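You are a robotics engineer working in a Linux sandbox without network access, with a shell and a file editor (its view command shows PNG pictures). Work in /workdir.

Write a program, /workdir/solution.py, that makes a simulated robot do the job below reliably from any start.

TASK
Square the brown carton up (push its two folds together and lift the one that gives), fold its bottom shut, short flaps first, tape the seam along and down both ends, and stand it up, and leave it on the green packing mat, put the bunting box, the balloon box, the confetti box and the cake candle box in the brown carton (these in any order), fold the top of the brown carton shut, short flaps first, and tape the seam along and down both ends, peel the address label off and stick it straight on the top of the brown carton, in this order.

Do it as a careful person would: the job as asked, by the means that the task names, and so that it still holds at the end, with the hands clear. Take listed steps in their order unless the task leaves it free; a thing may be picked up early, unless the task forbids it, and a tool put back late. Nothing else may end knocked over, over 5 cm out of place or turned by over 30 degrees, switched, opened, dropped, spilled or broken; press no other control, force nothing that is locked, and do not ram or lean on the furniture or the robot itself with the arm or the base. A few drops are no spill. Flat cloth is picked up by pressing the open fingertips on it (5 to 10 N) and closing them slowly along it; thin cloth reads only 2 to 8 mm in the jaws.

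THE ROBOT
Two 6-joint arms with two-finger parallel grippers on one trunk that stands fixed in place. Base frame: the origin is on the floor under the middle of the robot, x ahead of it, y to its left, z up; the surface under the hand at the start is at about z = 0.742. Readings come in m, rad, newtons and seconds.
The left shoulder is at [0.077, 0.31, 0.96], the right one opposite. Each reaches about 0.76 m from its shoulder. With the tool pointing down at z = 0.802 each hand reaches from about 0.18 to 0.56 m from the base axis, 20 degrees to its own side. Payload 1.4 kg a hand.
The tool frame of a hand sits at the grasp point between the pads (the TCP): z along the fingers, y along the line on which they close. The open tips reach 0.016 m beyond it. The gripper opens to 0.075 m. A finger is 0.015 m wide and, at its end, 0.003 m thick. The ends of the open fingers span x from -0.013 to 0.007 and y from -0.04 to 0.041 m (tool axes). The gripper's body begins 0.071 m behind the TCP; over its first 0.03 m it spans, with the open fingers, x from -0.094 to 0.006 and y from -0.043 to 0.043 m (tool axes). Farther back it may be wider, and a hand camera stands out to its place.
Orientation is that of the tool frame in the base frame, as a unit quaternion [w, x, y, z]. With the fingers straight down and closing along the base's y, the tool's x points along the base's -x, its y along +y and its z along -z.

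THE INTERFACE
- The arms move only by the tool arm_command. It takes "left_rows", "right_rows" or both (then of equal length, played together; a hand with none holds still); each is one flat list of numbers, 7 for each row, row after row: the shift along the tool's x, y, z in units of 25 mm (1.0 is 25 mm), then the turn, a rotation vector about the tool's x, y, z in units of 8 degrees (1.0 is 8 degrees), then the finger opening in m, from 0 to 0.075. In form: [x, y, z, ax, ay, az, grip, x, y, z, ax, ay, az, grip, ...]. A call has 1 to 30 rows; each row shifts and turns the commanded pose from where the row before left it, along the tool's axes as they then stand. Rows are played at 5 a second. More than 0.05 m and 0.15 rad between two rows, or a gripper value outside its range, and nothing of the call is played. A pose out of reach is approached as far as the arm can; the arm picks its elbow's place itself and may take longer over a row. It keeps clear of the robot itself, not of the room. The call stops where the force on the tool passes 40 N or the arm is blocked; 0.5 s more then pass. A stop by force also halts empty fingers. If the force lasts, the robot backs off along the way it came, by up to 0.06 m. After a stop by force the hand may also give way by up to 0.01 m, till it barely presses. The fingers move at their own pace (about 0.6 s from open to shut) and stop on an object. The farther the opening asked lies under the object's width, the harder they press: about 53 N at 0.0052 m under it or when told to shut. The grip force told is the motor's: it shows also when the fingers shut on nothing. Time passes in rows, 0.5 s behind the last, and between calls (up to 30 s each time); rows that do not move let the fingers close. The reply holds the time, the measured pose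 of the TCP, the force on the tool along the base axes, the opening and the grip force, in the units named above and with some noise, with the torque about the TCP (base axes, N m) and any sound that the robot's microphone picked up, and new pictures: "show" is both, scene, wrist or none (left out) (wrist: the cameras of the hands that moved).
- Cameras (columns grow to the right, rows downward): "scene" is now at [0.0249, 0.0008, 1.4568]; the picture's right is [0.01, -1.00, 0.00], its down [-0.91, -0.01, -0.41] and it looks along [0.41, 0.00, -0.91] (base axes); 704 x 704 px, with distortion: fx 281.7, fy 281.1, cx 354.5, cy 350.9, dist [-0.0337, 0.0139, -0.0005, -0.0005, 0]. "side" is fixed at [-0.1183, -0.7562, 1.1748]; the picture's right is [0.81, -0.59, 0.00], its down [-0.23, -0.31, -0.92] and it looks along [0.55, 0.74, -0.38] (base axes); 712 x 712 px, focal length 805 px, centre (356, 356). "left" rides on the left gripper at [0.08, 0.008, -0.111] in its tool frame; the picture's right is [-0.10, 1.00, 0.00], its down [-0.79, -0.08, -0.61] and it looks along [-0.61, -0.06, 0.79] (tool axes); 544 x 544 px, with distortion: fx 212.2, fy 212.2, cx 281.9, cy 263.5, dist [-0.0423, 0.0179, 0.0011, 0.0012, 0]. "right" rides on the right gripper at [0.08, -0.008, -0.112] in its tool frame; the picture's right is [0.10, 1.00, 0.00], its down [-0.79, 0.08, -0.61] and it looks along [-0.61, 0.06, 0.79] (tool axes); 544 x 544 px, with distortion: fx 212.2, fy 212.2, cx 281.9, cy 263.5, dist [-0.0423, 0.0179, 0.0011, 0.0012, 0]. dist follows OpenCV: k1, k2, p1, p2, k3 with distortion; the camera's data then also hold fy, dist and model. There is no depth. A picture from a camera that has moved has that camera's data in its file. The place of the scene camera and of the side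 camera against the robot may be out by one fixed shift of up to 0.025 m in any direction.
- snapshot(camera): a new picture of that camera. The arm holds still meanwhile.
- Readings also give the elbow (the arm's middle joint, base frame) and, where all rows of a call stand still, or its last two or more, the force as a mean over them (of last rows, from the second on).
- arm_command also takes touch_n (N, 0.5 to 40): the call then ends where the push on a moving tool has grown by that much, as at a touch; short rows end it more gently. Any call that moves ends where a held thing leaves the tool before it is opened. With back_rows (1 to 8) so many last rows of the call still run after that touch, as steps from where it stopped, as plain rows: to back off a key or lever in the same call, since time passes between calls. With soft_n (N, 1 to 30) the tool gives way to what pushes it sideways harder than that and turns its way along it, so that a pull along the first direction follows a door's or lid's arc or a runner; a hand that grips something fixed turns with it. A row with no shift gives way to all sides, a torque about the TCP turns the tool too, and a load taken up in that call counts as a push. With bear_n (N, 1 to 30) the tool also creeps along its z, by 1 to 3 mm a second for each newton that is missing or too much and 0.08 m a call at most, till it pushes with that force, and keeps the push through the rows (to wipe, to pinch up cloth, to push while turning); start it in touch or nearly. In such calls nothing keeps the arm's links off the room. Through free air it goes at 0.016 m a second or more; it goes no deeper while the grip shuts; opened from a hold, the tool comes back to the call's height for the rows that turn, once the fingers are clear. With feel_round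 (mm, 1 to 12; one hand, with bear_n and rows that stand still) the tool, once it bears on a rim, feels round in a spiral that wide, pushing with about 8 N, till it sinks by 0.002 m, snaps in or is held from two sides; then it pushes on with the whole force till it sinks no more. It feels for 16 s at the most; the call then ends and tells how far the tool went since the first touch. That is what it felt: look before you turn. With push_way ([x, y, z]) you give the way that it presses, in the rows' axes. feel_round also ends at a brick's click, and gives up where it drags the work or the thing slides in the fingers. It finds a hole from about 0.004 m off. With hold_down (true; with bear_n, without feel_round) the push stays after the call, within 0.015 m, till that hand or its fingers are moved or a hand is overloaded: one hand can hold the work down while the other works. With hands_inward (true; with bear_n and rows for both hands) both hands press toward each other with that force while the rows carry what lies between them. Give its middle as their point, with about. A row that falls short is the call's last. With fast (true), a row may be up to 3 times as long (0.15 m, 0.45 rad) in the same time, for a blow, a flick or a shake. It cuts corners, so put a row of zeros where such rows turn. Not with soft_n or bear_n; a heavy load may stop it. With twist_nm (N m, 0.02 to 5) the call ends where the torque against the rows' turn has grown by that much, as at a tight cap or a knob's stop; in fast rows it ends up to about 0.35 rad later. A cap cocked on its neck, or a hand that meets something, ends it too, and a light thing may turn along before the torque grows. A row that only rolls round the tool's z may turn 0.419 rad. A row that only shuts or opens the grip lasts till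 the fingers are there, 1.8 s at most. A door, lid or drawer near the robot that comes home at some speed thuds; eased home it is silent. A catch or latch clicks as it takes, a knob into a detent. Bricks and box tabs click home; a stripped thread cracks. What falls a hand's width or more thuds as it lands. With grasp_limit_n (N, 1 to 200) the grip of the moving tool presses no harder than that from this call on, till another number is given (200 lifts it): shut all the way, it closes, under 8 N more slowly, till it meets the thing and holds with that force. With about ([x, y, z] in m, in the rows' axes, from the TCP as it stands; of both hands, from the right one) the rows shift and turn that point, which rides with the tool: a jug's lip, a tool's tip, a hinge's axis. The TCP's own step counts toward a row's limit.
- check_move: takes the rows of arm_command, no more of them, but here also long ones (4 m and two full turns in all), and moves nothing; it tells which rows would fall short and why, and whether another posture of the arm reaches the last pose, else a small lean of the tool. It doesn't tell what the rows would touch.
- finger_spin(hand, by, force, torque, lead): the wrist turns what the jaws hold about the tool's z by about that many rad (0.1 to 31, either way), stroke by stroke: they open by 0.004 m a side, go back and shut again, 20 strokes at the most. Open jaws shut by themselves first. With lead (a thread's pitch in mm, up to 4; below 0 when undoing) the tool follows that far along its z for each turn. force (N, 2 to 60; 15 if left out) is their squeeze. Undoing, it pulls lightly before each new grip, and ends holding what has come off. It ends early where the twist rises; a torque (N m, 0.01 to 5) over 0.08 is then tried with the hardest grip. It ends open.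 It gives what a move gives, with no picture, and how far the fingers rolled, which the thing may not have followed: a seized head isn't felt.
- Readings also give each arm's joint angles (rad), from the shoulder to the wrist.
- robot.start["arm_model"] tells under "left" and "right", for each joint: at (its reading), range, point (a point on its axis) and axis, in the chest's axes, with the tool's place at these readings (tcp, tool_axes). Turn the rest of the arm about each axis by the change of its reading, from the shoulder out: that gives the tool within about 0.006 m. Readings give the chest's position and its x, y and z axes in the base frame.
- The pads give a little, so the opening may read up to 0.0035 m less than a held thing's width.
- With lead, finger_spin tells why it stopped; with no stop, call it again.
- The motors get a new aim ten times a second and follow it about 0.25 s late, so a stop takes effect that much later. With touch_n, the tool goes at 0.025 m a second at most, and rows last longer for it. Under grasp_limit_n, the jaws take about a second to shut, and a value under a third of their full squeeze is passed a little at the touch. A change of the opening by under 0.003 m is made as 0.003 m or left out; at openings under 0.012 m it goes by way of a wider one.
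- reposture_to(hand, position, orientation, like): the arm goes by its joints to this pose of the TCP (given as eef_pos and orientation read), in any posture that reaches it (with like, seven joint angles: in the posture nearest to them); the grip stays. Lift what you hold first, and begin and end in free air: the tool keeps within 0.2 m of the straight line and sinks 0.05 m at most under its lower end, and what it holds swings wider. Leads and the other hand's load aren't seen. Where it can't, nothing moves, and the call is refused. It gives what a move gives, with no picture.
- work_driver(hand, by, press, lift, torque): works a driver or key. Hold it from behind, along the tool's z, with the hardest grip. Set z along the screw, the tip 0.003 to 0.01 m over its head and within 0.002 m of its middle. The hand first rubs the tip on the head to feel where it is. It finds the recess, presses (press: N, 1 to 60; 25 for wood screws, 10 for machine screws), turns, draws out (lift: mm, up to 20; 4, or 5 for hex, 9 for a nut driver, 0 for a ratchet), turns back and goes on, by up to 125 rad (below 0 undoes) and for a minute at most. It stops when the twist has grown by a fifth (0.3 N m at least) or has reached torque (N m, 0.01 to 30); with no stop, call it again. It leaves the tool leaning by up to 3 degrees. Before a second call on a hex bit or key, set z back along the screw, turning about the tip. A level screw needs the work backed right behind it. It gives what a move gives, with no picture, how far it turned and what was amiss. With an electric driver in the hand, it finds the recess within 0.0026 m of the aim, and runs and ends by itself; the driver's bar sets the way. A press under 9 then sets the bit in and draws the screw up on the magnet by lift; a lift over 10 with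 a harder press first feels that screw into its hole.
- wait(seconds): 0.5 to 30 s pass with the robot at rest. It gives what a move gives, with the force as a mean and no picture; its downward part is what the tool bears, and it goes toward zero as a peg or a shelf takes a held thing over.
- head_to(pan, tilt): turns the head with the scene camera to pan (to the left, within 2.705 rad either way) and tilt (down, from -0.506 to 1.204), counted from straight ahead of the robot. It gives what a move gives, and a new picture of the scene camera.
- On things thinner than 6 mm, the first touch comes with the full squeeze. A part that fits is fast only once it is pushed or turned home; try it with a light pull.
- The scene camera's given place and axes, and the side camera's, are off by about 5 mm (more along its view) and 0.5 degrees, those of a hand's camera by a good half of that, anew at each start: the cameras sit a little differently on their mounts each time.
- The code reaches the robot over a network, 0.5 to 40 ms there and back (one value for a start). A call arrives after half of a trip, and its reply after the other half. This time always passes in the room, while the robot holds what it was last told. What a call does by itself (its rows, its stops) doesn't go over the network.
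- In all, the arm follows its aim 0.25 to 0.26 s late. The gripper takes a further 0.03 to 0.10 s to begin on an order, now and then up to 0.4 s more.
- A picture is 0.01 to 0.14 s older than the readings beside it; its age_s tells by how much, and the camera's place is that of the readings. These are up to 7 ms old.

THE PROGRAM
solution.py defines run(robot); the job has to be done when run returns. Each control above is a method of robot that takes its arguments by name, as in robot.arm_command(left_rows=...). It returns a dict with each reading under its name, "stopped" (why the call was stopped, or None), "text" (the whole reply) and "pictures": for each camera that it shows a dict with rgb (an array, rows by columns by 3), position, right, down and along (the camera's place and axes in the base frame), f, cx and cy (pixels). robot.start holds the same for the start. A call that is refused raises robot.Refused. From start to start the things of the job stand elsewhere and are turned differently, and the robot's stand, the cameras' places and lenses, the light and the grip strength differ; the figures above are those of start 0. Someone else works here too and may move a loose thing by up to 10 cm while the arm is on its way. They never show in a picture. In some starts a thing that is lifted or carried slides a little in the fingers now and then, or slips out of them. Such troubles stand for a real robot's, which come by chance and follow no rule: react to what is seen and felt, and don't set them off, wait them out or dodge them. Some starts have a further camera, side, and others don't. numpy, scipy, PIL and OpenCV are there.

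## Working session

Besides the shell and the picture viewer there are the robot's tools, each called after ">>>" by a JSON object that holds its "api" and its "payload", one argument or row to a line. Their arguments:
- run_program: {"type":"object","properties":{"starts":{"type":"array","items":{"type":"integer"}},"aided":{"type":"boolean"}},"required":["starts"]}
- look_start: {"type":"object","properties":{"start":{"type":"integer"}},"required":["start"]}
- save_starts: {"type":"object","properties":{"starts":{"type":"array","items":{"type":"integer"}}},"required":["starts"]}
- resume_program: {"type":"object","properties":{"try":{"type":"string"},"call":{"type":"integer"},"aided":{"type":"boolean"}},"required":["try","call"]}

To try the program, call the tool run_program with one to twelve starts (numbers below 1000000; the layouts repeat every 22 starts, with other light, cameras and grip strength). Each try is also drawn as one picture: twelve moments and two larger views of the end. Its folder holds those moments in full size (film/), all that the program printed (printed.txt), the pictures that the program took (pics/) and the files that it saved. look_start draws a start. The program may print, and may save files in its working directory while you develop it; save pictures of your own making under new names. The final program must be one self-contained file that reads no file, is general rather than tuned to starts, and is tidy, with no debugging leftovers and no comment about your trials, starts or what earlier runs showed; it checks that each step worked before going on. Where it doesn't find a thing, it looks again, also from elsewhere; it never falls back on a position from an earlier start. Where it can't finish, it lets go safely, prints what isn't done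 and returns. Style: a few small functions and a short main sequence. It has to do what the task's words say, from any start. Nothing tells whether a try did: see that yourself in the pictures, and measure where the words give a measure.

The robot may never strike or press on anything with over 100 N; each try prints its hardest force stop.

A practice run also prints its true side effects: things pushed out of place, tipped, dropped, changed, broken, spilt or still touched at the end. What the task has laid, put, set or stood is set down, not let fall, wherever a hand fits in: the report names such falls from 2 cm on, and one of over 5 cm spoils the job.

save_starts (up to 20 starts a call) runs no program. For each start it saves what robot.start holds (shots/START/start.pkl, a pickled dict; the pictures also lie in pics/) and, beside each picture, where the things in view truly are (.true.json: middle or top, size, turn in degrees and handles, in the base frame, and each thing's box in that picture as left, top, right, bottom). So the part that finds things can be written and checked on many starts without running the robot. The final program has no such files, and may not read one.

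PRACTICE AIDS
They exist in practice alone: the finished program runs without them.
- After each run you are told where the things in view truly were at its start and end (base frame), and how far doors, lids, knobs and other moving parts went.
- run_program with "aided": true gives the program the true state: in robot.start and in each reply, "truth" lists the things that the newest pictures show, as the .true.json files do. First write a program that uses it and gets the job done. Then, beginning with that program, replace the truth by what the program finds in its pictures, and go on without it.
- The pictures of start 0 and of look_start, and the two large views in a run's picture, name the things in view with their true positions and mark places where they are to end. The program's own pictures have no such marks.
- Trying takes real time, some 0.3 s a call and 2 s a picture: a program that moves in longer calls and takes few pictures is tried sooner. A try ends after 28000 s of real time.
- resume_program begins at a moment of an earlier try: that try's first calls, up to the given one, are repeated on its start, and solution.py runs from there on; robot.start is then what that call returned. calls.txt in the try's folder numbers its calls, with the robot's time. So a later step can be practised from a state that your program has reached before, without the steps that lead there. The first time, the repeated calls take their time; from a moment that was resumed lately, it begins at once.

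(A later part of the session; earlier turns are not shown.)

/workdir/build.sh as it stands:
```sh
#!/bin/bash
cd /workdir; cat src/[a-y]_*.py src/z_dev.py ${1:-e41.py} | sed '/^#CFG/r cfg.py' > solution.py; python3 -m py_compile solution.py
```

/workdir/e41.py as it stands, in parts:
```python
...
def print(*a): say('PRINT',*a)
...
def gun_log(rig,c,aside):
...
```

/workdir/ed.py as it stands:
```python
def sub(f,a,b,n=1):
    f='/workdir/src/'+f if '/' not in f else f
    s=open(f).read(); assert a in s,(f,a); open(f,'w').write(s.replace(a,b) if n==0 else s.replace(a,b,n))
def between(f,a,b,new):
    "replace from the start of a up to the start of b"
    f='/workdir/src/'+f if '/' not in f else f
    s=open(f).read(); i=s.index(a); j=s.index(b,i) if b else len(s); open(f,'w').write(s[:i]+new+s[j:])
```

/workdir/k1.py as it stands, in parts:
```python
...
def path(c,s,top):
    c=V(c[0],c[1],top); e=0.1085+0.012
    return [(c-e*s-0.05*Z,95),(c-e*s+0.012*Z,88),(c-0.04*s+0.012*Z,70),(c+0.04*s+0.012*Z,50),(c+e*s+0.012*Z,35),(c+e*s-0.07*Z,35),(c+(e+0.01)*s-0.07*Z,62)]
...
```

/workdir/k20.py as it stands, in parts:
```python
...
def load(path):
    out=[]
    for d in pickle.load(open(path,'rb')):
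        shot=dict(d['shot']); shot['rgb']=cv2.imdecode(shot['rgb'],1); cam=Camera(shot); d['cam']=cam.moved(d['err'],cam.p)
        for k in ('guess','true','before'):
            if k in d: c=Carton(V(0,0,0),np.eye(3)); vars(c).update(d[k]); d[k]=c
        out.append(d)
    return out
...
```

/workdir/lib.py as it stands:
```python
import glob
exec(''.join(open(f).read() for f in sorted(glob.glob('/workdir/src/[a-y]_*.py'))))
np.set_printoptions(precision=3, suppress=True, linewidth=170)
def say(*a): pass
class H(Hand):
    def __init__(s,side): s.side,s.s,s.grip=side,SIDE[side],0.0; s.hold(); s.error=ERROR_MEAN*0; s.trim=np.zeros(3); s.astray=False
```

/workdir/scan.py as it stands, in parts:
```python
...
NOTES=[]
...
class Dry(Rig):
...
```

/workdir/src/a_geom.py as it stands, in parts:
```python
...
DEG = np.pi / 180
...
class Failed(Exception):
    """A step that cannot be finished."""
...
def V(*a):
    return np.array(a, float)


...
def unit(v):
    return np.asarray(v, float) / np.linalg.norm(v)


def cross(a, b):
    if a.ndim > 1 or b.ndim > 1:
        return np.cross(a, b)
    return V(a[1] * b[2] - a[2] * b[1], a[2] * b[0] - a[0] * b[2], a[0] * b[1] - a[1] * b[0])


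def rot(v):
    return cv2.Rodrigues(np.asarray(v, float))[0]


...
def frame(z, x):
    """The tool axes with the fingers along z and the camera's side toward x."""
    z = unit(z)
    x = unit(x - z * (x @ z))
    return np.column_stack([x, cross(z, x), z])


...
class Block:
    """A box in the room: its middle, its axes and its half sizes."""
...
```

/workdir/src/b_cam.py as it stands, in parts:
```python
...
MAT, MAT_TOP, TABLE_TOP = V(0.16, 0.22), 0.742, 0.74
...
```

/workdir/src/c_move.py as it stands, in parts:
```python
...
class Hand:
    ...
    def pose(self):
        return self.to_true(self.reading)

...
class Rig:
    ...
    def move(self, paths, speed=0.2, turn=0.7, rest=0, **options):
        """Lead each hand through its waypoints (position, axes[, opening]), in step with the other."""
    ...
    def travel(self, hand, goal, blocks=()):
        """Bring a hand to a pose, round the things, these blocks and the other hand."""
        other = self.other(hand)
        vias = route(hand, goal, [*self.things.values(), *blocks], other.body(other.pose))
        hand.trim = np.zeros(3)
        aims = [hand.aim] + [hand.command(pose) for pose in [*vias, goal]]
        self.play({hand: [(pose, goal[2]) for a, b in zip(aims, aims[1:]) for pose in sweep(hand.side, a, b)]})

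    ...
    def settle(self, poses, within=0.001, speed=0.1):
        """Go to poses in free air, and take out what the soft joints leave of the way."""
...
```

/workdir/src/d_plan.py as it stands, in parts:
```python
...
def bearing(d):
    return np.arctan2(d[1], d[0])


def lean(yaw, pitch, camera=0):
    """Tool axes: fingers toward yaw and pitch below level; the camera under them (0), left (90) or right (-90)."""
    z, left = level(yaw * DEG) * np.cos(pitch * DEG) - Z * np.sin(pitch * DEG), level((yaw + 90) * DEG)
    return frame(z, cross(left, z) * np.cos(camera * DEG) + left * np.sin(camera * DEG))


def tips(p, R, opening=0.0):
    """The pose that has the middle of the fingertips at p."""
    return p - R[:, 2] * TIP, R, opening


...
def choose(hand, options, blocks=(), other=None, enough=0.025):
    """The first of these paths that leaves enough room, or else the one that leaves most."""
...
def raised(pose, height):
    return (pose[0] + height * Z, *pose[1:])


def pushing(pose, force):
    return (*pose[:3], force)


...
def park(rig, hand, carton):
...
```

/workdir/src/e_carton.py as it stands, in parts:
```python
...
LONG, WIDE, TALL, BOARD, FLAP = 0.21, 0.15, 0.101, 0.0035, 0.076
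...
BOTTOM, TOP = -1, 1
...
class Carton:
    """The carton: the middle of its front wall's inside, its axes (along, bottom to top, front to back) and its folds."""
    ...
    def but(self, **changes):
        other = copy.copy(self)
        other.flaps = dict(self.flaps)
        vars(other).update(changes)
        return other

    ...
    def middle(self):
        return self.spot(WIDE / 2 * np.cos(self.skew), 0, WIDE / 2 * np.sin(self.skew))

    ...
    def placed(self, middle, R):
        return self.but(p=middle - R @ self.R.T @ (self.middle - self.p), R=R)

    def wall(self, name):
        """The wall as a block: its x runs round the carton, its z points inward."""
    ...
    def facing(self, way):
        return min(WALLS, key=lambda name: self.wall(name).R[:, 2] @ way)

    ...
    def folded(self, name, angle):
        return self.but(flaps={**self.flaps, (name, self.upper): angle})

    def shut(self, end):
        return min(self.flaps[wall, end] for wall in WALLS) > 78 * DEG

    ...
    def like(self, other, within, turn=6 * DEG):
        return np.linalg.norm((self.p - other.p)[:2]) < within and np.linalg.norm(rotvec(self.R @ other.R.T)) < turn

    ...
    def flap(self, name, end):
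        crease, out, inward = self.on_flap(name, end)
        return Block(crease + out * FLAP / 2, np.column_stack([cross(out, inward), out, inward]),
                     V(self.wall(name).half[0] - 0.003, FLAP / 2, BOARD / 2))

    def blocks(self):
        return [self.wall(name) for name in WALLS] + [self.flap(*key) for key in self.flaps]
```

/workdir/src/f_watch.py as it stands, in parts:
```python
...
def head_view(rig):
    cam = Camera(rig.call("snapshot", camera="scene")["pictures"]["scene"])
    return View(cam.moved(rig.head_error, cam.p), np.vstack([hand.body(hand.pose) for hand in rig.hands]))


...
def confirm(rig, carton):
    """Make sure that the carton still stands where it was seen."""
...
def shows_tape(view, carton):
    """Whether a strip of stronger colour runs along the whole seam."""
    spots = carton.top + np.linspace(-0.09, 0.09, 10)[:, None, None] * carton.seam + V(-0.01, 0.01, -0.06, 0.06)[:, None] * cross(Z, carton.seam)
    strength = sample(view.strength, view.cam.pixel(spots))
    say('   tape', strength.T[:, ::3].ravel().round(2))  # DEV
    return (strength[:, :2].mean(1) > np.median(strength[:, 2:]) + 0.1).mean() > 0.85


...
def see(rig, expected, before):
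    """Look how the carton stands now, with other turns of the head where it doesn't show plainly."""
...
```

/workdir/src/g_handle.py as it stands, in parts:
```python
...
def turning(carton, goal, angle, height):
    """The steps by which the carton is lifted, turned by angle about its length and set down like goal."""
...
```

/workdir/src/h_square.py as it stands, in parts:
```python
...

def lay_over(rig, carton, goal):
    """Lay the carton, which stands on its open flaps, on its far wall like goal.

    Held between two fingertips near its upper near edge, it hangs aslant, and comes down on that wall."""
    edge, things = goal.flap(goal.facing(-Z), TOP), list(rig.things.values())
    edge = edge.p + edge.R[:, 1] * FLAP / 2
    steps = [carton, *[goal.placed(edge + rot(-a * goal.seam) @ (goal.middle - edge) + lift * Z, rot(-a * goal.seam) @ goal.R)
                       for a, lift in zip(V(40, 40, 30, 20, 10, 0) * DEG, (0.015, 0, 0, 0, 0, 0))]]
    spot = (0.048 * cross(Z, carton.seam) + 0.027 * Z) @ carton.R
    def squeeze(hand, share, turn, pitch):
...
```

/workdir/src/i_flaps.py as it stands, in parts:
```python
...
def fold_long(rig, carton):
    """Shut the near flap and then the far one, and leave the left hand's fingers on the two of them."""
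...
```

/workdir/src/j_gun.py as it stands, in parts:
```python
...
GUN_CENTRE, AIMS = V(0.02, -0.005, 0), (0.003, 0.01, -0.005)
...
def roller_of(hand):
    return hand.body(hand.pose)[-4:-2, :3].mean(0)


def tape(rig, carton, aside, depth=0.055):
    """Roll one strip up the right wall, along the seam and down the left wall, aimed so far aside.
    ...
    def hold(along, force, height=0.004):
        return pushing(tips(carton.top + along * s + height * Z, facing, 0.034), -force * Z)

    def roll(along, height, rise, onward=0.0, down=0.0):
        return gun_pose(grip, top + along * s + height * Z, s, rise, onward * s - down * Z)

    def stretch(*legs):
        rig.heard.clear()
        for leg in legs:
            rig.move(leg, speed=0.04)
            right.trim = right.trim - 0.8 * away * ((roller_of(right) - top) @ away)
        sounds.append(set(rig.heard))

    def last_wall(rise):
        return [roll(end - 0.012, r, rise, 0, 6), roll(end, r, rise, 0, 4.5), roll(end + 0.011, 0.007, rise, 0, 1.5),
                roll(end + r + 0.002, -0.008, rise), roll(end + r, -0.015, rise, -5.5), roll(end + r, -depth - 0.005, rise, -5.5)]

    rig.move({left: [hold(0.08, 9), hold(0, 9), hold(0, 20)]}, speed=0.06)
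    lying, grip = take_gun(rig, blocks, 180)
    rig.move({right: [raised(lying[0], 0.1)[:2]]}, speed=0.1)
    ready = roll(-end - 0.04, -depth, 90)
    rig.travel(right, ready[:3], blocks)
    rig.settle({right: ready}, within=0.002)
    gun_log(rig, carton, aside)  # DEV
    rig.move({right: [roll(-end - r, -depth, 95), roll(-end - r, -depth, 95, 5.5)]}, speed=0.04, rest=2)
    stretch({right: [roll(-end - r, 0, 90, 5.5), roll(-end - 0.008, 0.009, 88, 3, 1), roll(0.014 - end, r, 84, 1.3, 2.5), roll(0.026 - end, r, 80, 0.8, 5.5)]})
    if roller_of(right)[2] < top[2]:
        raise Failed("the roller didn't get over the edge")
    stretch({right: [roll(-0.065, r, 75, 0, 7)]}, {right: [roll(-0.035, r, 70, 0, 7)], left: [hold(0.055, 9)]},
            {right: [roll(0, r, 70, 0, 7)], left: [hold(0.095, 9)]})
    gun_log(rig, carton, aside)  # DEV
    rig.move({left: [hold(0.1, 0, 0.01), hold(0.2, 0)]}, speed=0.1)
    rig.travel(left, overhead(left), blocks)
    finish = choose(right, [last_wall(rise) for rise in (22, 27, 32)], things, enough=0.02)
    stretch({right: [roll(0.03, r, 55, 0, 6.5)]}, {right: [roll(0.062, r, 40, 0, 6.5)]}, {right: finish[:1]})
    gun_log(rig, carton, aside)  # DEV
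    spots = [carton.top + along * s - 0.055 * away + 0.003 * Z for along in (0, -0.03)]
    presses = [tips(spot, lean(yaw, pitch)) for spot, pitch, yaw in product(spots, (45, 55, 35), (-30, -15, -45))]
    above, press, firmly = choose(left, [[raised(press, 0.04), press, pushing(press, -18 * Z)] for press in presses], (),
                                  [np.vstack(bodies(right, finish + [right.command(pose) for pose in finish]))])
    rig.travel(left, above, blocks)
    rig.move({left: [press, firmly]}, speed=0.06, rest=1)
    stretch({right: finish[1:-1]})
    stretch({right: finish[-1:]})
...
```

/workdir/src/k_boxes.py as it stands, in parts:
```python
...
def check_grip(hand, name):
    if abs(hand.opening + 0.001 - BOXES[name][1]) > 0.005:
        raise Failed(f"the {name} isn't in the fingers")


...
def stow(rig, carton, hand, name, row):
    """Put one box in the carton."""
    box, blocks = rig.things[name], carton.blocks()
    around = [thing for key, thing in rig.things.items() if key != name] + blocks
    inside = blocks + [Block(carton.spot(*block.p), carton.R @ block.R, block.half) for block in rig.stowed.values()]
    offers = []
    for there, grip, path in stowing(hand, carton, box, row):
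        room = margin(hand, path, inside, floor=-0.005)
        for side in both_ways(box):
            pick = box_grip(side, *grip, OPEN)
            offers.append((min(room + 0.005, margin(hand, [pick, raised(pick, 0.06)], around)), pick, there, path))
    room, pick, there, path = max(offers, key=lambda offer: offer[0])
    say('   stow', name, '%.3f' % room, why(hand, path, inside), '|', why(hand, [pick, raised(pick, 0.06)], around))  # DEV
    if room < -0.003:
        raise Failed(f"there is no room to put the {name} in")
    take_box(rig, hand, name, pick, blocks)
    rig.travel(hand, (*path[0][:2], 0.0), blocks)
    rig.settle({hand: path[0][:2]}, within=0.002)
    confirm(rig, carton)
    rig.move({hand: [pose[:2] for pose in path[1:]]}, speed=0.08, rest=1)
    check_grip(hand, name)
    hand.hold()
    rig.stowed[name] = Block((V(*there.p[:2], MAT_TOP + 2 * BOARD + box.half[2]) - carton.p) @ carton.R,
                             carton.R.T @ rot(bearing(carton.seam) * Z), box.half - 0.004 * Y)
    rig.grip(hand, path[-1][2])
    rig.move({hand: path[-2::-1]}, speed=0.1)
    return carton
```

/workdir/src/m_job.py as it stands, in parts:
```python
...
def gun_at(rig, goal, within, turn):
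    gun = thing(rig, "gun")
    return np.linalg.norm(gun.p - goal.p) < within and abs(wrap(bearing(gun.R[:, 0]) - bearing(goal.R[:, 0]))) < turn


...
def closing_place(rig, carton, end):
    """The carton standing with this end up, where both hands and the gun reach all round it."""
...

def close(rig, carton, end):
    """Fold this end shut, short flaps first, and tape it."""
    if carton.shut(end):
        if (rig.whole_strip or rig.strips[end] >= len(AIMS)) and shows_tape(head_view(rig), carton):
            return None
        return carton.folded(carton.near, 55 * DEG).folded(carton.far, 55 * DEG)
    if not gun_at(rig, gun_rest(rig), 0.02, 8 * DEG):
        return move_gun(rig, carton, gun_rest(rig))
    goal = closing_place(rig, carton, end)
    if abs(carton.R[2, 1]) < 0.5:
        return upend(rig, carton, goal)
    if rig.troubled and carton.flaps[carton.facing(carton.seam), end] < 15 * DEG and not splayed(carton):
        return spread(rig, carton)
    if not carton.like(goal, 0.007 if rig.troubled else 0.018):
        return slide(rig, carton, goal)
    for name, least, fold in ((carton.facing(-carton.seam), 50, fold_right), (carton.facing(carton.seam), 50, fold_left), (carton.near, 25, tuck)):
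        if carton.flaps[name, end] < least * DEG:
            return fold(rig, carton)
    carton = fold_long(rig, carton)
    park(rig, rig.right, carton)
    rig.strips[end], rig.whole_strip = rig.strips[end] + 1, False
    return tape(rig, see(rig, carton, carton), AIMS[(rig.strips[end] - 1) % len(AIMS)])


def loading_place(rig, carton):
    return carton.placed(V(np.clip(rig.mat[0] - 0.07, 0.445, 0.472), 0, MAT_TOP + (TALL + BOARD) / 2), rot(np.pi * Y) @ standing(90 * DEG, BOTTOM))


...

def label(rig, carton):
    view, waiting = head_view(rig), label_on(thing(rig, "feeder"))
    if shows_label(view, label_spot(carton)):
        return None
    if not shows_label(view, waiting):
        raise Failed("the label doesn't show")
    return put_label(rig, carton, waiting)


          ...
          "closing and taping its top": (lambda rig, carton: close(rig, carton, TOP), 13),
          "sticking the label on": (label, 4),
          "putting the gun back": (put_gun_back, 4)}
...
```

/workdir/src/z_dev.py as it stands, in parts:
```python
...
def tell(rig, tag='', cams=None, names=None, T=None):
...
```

```bash
cd /workdir && cat > p1.py <<'EOF'
from ed import *
# ---- tape: first corner, lag check
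between('j_gun.py','    def stretch(*legs):','    def last_wall(rise):','''    def stretch(*legs, reached=-np.inf):
        for leg in legs:
            rig.move(leg, speed=0.04)
            right.trim = right.trim - 0.8 * away * ((roller_of(right) - top) @ away)
        sounds.append(set(rig.heard))
        rig.heard.clear()
        if (roller_of(right) - top) @ s < reached - 0.018:
            raise Failed("the roller is stuck")

''')
between('j_gun.py','    stretch({right: [roll(-end - r, 0, 90, 5.5)','    gun_log(rig, carton, aside)  # DEV\n    rig.move({left: [hold(0.1','''    wall = roller_of(right)
    rig.heard.clear()
    rig.move({right: [roll(-end - r, 0, 90, 5.5), roll(-end - 0.008, 0.01, 88, 3)]}, speed=0.04)
    for height in (0.001, 0.004, 0.007, 0.01):
        rig.move({right: [roll(-end - 0.004, r + height, 86, 1.5), roll(0.016 - end, r + height, 83, 1)]}, speed=0.04)
        if (roller_of(right) - wall) @ s > 0.011:
            break
    else:
        raise Failed("the roller doesn't get over the edge")
    rig.heard.discard("snap")
    stretch({right: [roll(0.016 - end, r, 83, 1, 3.5), roll(0.026 - end, r, 80, 0.8, 5.5)]}, reached=0.026 - end)
    stretch({right: [roll(-0.065, r, 75, 0, 7)]}, {right: [roll(-0.035, r, 70, 0, 7)], left: [hold(0.055, 9)]},
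            {right: [roll(0, r, 70, 0, 7)], left: [hold(0.095, 9)]}, reached=-0.005)
''')
sub('j_gun.py','{right: finish[:1]})\n    gun_log','{right: finish[:1]}, reached=end - 0.012)\n    gun_log')
# ---- stow: shove
sub('k_boxes.py','''    rig.move({hand: [pose[:2] for pose in path[1:]]}, speed=0.08, rest=1)
    check_grip(hand, name)
    hand.hold()
    rig.stowed[name] = Block((V(*there.p[:2], MAT_TOP + 2 * BOARD + box.half[2]) - carton.p) @ carton.R,
''','''    down, away = [pose[:2] for pose in path[1:]], cross(carton.seam, Z)
    if row < 0:
        low = raised(down[-1], 2 * list(rig.stowed.values())[-1].half[2] - 0.008)
        down[-1:-1] = [low, (low[0] + away * ((carton.middle - there.p) @ away - 0.004), low[1]), low]
    rig.move({hand: down}, speed=0.08, rest=1)
    check_grip(hand, name)
    if hand.pose[0][2] > down[-1][0][2] + 0.012:
        raise Failed(f"the {name} doesn't go down")
    hand.hold()
    rig.stowed[name] = Block((V(*there.p[:2], MAT_TOP + 2 * BOARD + box.half[2]) + 0.008 * (row > 0) * away - carton.p) @ carton.R,
''')
sub('k_boxes.py','"""Put one box in the carton."""','"""Put one box in the carton; on its way down to the near row, it shoves its neighbour to the far wall."""')
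# ---- carry
between('h_square.py','def lay_over(rig, carton, goal):',None,'''def squeeze(rig, steps, spot):
    """Take the carton through the steps between two fingertips that press on its end walls, at this spot from its middle."""
    carton, things = steps[0], list(rig.things.values())

    def pressing(hand, share, turn, pitch):
        way = []
        for step in steps:
            inward = -hand.s * step.seam
            p = step.middle + step.R @ carton.R.T @ spot - inward * (LONG / 2 + BOARD + 0.002)
            z = lean(bearing(inward) / DEG + np.clip(hand.s * turn + share * (90 - bearing(step.seam) / DEG), -45, 45), pitch)[:, 2]
            way.append(pushing(tips(p, frame(z, hand.s * unit(cross(z, inward)) - 0.5 * inward)), 13 * inward + 0.5 * Z))
        return [(way[0][0] - 0.03 * unit(way[0][3]), *way[0][1:3]), *way, (way[-1][0] - 0.03 * unit(way[-1][3]), *way[-1][1:3])]

    def along(first, last, **options):
        rig.move({hand: path[first:last] for hand, path in paths.items()}, speed=0.05, **options)
        if max(hand.force @ unit(path[last - 1][3]) for hand, path in paths.items()) > -5:
            raise Failed("the carton isn't between the hands")

    paths = {hand: choose(hand, [pressing(hand, *way) for way in product((0, 0.5, 1), (22, 28, 16), (25, 32, 45))], things) for hand in rig.hands}
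    for hand in rig.hands:
        rig.travel(hand, paths[hand][0], carton.blocks())
    rig.settle({hand: path[0] for hand, path in paths.items()}, within=0.002)
    confirm(rig, carton)
    rig.move({hand: [path[1][:3]] for hand, path in paths.items()}, speed=0.05)
    along(1, 2, rest=1)
    tell(rig, 'squeezed')  # DEV
    along(2, 3, rest=3)
    tell(rig, 'hanging')  # DEV
    along(3, len(steps) + 1, rest=1)
    tell(rig, 'down')  # DEV
    rig.move({hand: [path[-2][:3], path[-1]] for hand, path in paths.items()}, speed=0.05)
    return steps[-1]


def carry(rig, carton, goal):
    """Move the shut carton to stand like goal."""
    return squeeze(rig, turning(carton, goal, 0, carton.middle[2] + 0.003), 0.015 * Z)


def lay_over(rig, carton, goal):
    """Lay the carton, which stands on its open flaps, on its far wall like goal.

    Held near its upper near edge, it hangs aslant, and comes down on that wall."""
    edge = goal.flap(goal.facing(-Z), TOP)
    edge = edge.p + edge.R[:, 1] * FLAP / 2
    steps = [goal.placed(edge + rot(-a * goal.seam) @ (goal.middle - edge) + lift * Z, rot(-a * goal.seam) @ goal.R)
             for a, lift in zip(V(40, 40, 30, 20, 10, 0) * DEG, (0.015, 0, 0, 0, 0, 0))]
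    return squeeze(rig, [carton, *steps], 0.048 * cross(Z, carton.seam) + 0.027 * Z)
''')
between('m_job.py','    if carton.shut(end):\n        if (rig','    if not gun_at(rig, gun_rest','''    if carton.shut(end) and (rig.whole_strip or rig.strips[end] >= len(AIMS)) and shows_tape(head_view(rig), carton):
        return None
''')
sub('m_job.py','''    if rig.troubled and carton.flaps[carton.facing(carton.seam), end] < 15''','''    if carton.shut(end):
        if not carton.like(goal, 0.018):
            return carry(rig, carton, goal)
        return seal(rig, carton.folded(carton.near, 45 * DEG).folded(carton.far, 45 * DEG), end)
    if rig.troubled and carton.flaps[carton.facing(carton.seam), end] < 15''')
between('m_job.py','    carton = fold_long(rig, carton)\n','def loading_place','''    return seal(rig, carton, end)


''')
sub('m_job.py','def close(rig, carton, end):','''def seal(rig, carton, end):
    """Shut the long flaps and run one more strip over them."""
    carton = fold_long(rig, carton)
    park(rig, rig.right, carton)
    rig.strips[end], rig.whole_strip = rig.strips[end] + 1, False
    return tape(rig, see(rig, carton, carton), AIMS[(rig.strips[end] - 1) % len(AIMS)])


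def close(rig, carton, end):''')
sub('m_job.py','''def label(rig, carton):
''','''def label(rig, carton):
    if not carton.like(closing_place(rig, carton, TOP), 0.02, 8 * DEG):
        return carry(rig, carton, closing_place(rig, carton, TOP))
''')
sub('m_job.py','(label, 4)','(label, 5)')
EOF
python3 p1.py && ./build.sh && cat k18.py | head -60
```

```text
from scan import *
import pickle,sys,traceback,time
from multiprocessing import Pool
LAY=pickle.load(open('LAY.pkl','rb')); lib.head_view=lambda r:0; lib.shows_tape=lambda *a:True; lib.shows_label=lambda v,l:(l.p[2]>0.83)==lib.LAB[0]; lib.LAB=[0]; _pe=lib.peel; lib.peel=lambda *a:(_pe(*a),lib.LAB.__setitem__(0,1)); lib.see=lambda rig,c,*a,**k:c; lib.confirm=lambda *a:0; lib.check_grip=lambda *a:0; lib.reach_for=lambda rig,h,n,p,b:rig.travel(h,raised(p,0.06),b)
Dry.routes='-r' in sys.argv
_sd=lib.set_down
def sd(rig,h,p,b): rig.last=p; _sd(rig,h,p,b)
lib.set_down=sd
def one(i):
    lib.LAB[0]=0; d=LAY[i]; rig=Dry(d['mat']); rig.things={k:Block(*b) if k!='gun' else lib.Gun(*b[:2]) for k,b in d['things'].items()}; rig.gun_home=rig.things['gun']; rig.stowed={}; rig.troubled=rig.labelled=False; c=Carton(*d['carton']); out=[]; t0=time.time()
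    for what,(st,n) in lib.STAGES.items():
        NOTES.clear(); k=0
        try:
            while (e:=st(rig,c)) is not None:
                c=e; k+=1; assert k<n,what
                for h in rig.hands: park(rig,h,c)
                for nm in BOXES:
                    if nm not in rig.things and nm not in rig.stowed: p,R=rig.last[:2]; rig.things[nm]=Block(V(*p[:2],0.74+BOXES[nm][2]/2),rot(bearing(cross(R[:,1],Z))*Z),BOXES[nm]/2)
        except Failed as e: out.append('FAIL %s: %s %s %s'%(what,e,[f.name for f in traceback.extract_tb(sys.exc_info()[2])][2:],NOTES[-1:])); break
        bad=[(round(v*1000),t.split(' ')[0]) for v,t in NOTES if v<0.002 and 'label' not in what and not('closing' in what and t.startswith('r:blk') and v>-0.007) and v>-0.5]
        out.append('%d'%k+(' %s'%bad if bad else ''))
    return '%d %s %.0fs '%(i,d['mat'][:2],time.time()-t0)+'; '.join(out)
with Pool(2) as p:
    for r in p.imap(one,[int(a) for a in sys.argv[1:] if a[0]!='-'] or range(22)): print(r,flush=True)
```

```bash
cd /workdir && cat > k30.py <<'EOF'
from scan import *
import pickle,sys,traceback
LAY=pickle.load(open('LAY.pkl','rb')); lib.confirm=lambda *a:0
d=LAY[1]
for end in (TOP,BOTTOM):
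  for dx,dy,yaw in [(0,0.05,0),(0,0.1,0),(0,0.25,10),(0,-0.1,0),(0.08,0,0),(-0.08,0,0),(0.05,0.05,25),(0.05,-0.05,-25),(0,0,-40),(0,0,35)]:
    rig=Dry(d['mat']); rig.things={}; c=Carton(*d['carton']); c=c.but(skew=88*DEG,flaps={k:90*DEG if (k[1]==BOTTOM or end==TOP) else 0 for k in c.flaps})
    g=lib.closing_place(rig,c,end); c=g.placed(g.middle+V(dx,dy,0),rot(yaw*DEG*Z)@g.R); NOTES.clear()
    try: lib.carry(rig,c,g); print(end,dx,dy,yaw,'ok',[(round(v*1000),t) for v,t in NOTES if v<0.005])
    except Failed as e: print(end,dx,dy,yaw,'FAIL',e,NOTES[-1:])
EOF
python3 k30.py; timeout 500 python3 k18.py 1 4 9
```

```text
1 0 0.05 0 ok []
1 0 0.1 0 ok []
1 0 0.25 10 ok []
1 0 -0.1 0 ok []
1 0.08 0 0 ok []
1 -0.08 0 0 ok []
1 0.05 0.05 25 ok []
1 0.05 -0.05 -25 ok []
1 0 0 -40 ok []
1 0 0 35 FAIL there is no room for the right hand [(-1.012, 'r:reach@0 -1.012')]
-1 0 0.05 0 ok []
-1 0 0.1 0 ok []
-1 0 0.25 10 ok []
-1 0 -0.1 0 ok []
-1 0.08 0 0 ok []
-1 -0.08 0 0 ok []
-1 0.05 0.05 25 ok []
-1 0.05 -0.05 -25 ok []
-1 0 0 -40 ok []
-1 0 0 35 FAIL there is no room for the right hand [(-1.163, 'r:reach@0 -1.163')]
1 [0.485 0.   ] 4s 3; 5; 6; 2; 5; 5; 1; 1
4 [0.585 0.1  ] 5s 4; 5; 6; 2; 5; 5; 1; 1
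9 [ 0.535 -0.05 ] 4s 2; 5; 6; 2; 5; 5; 1; 1
```

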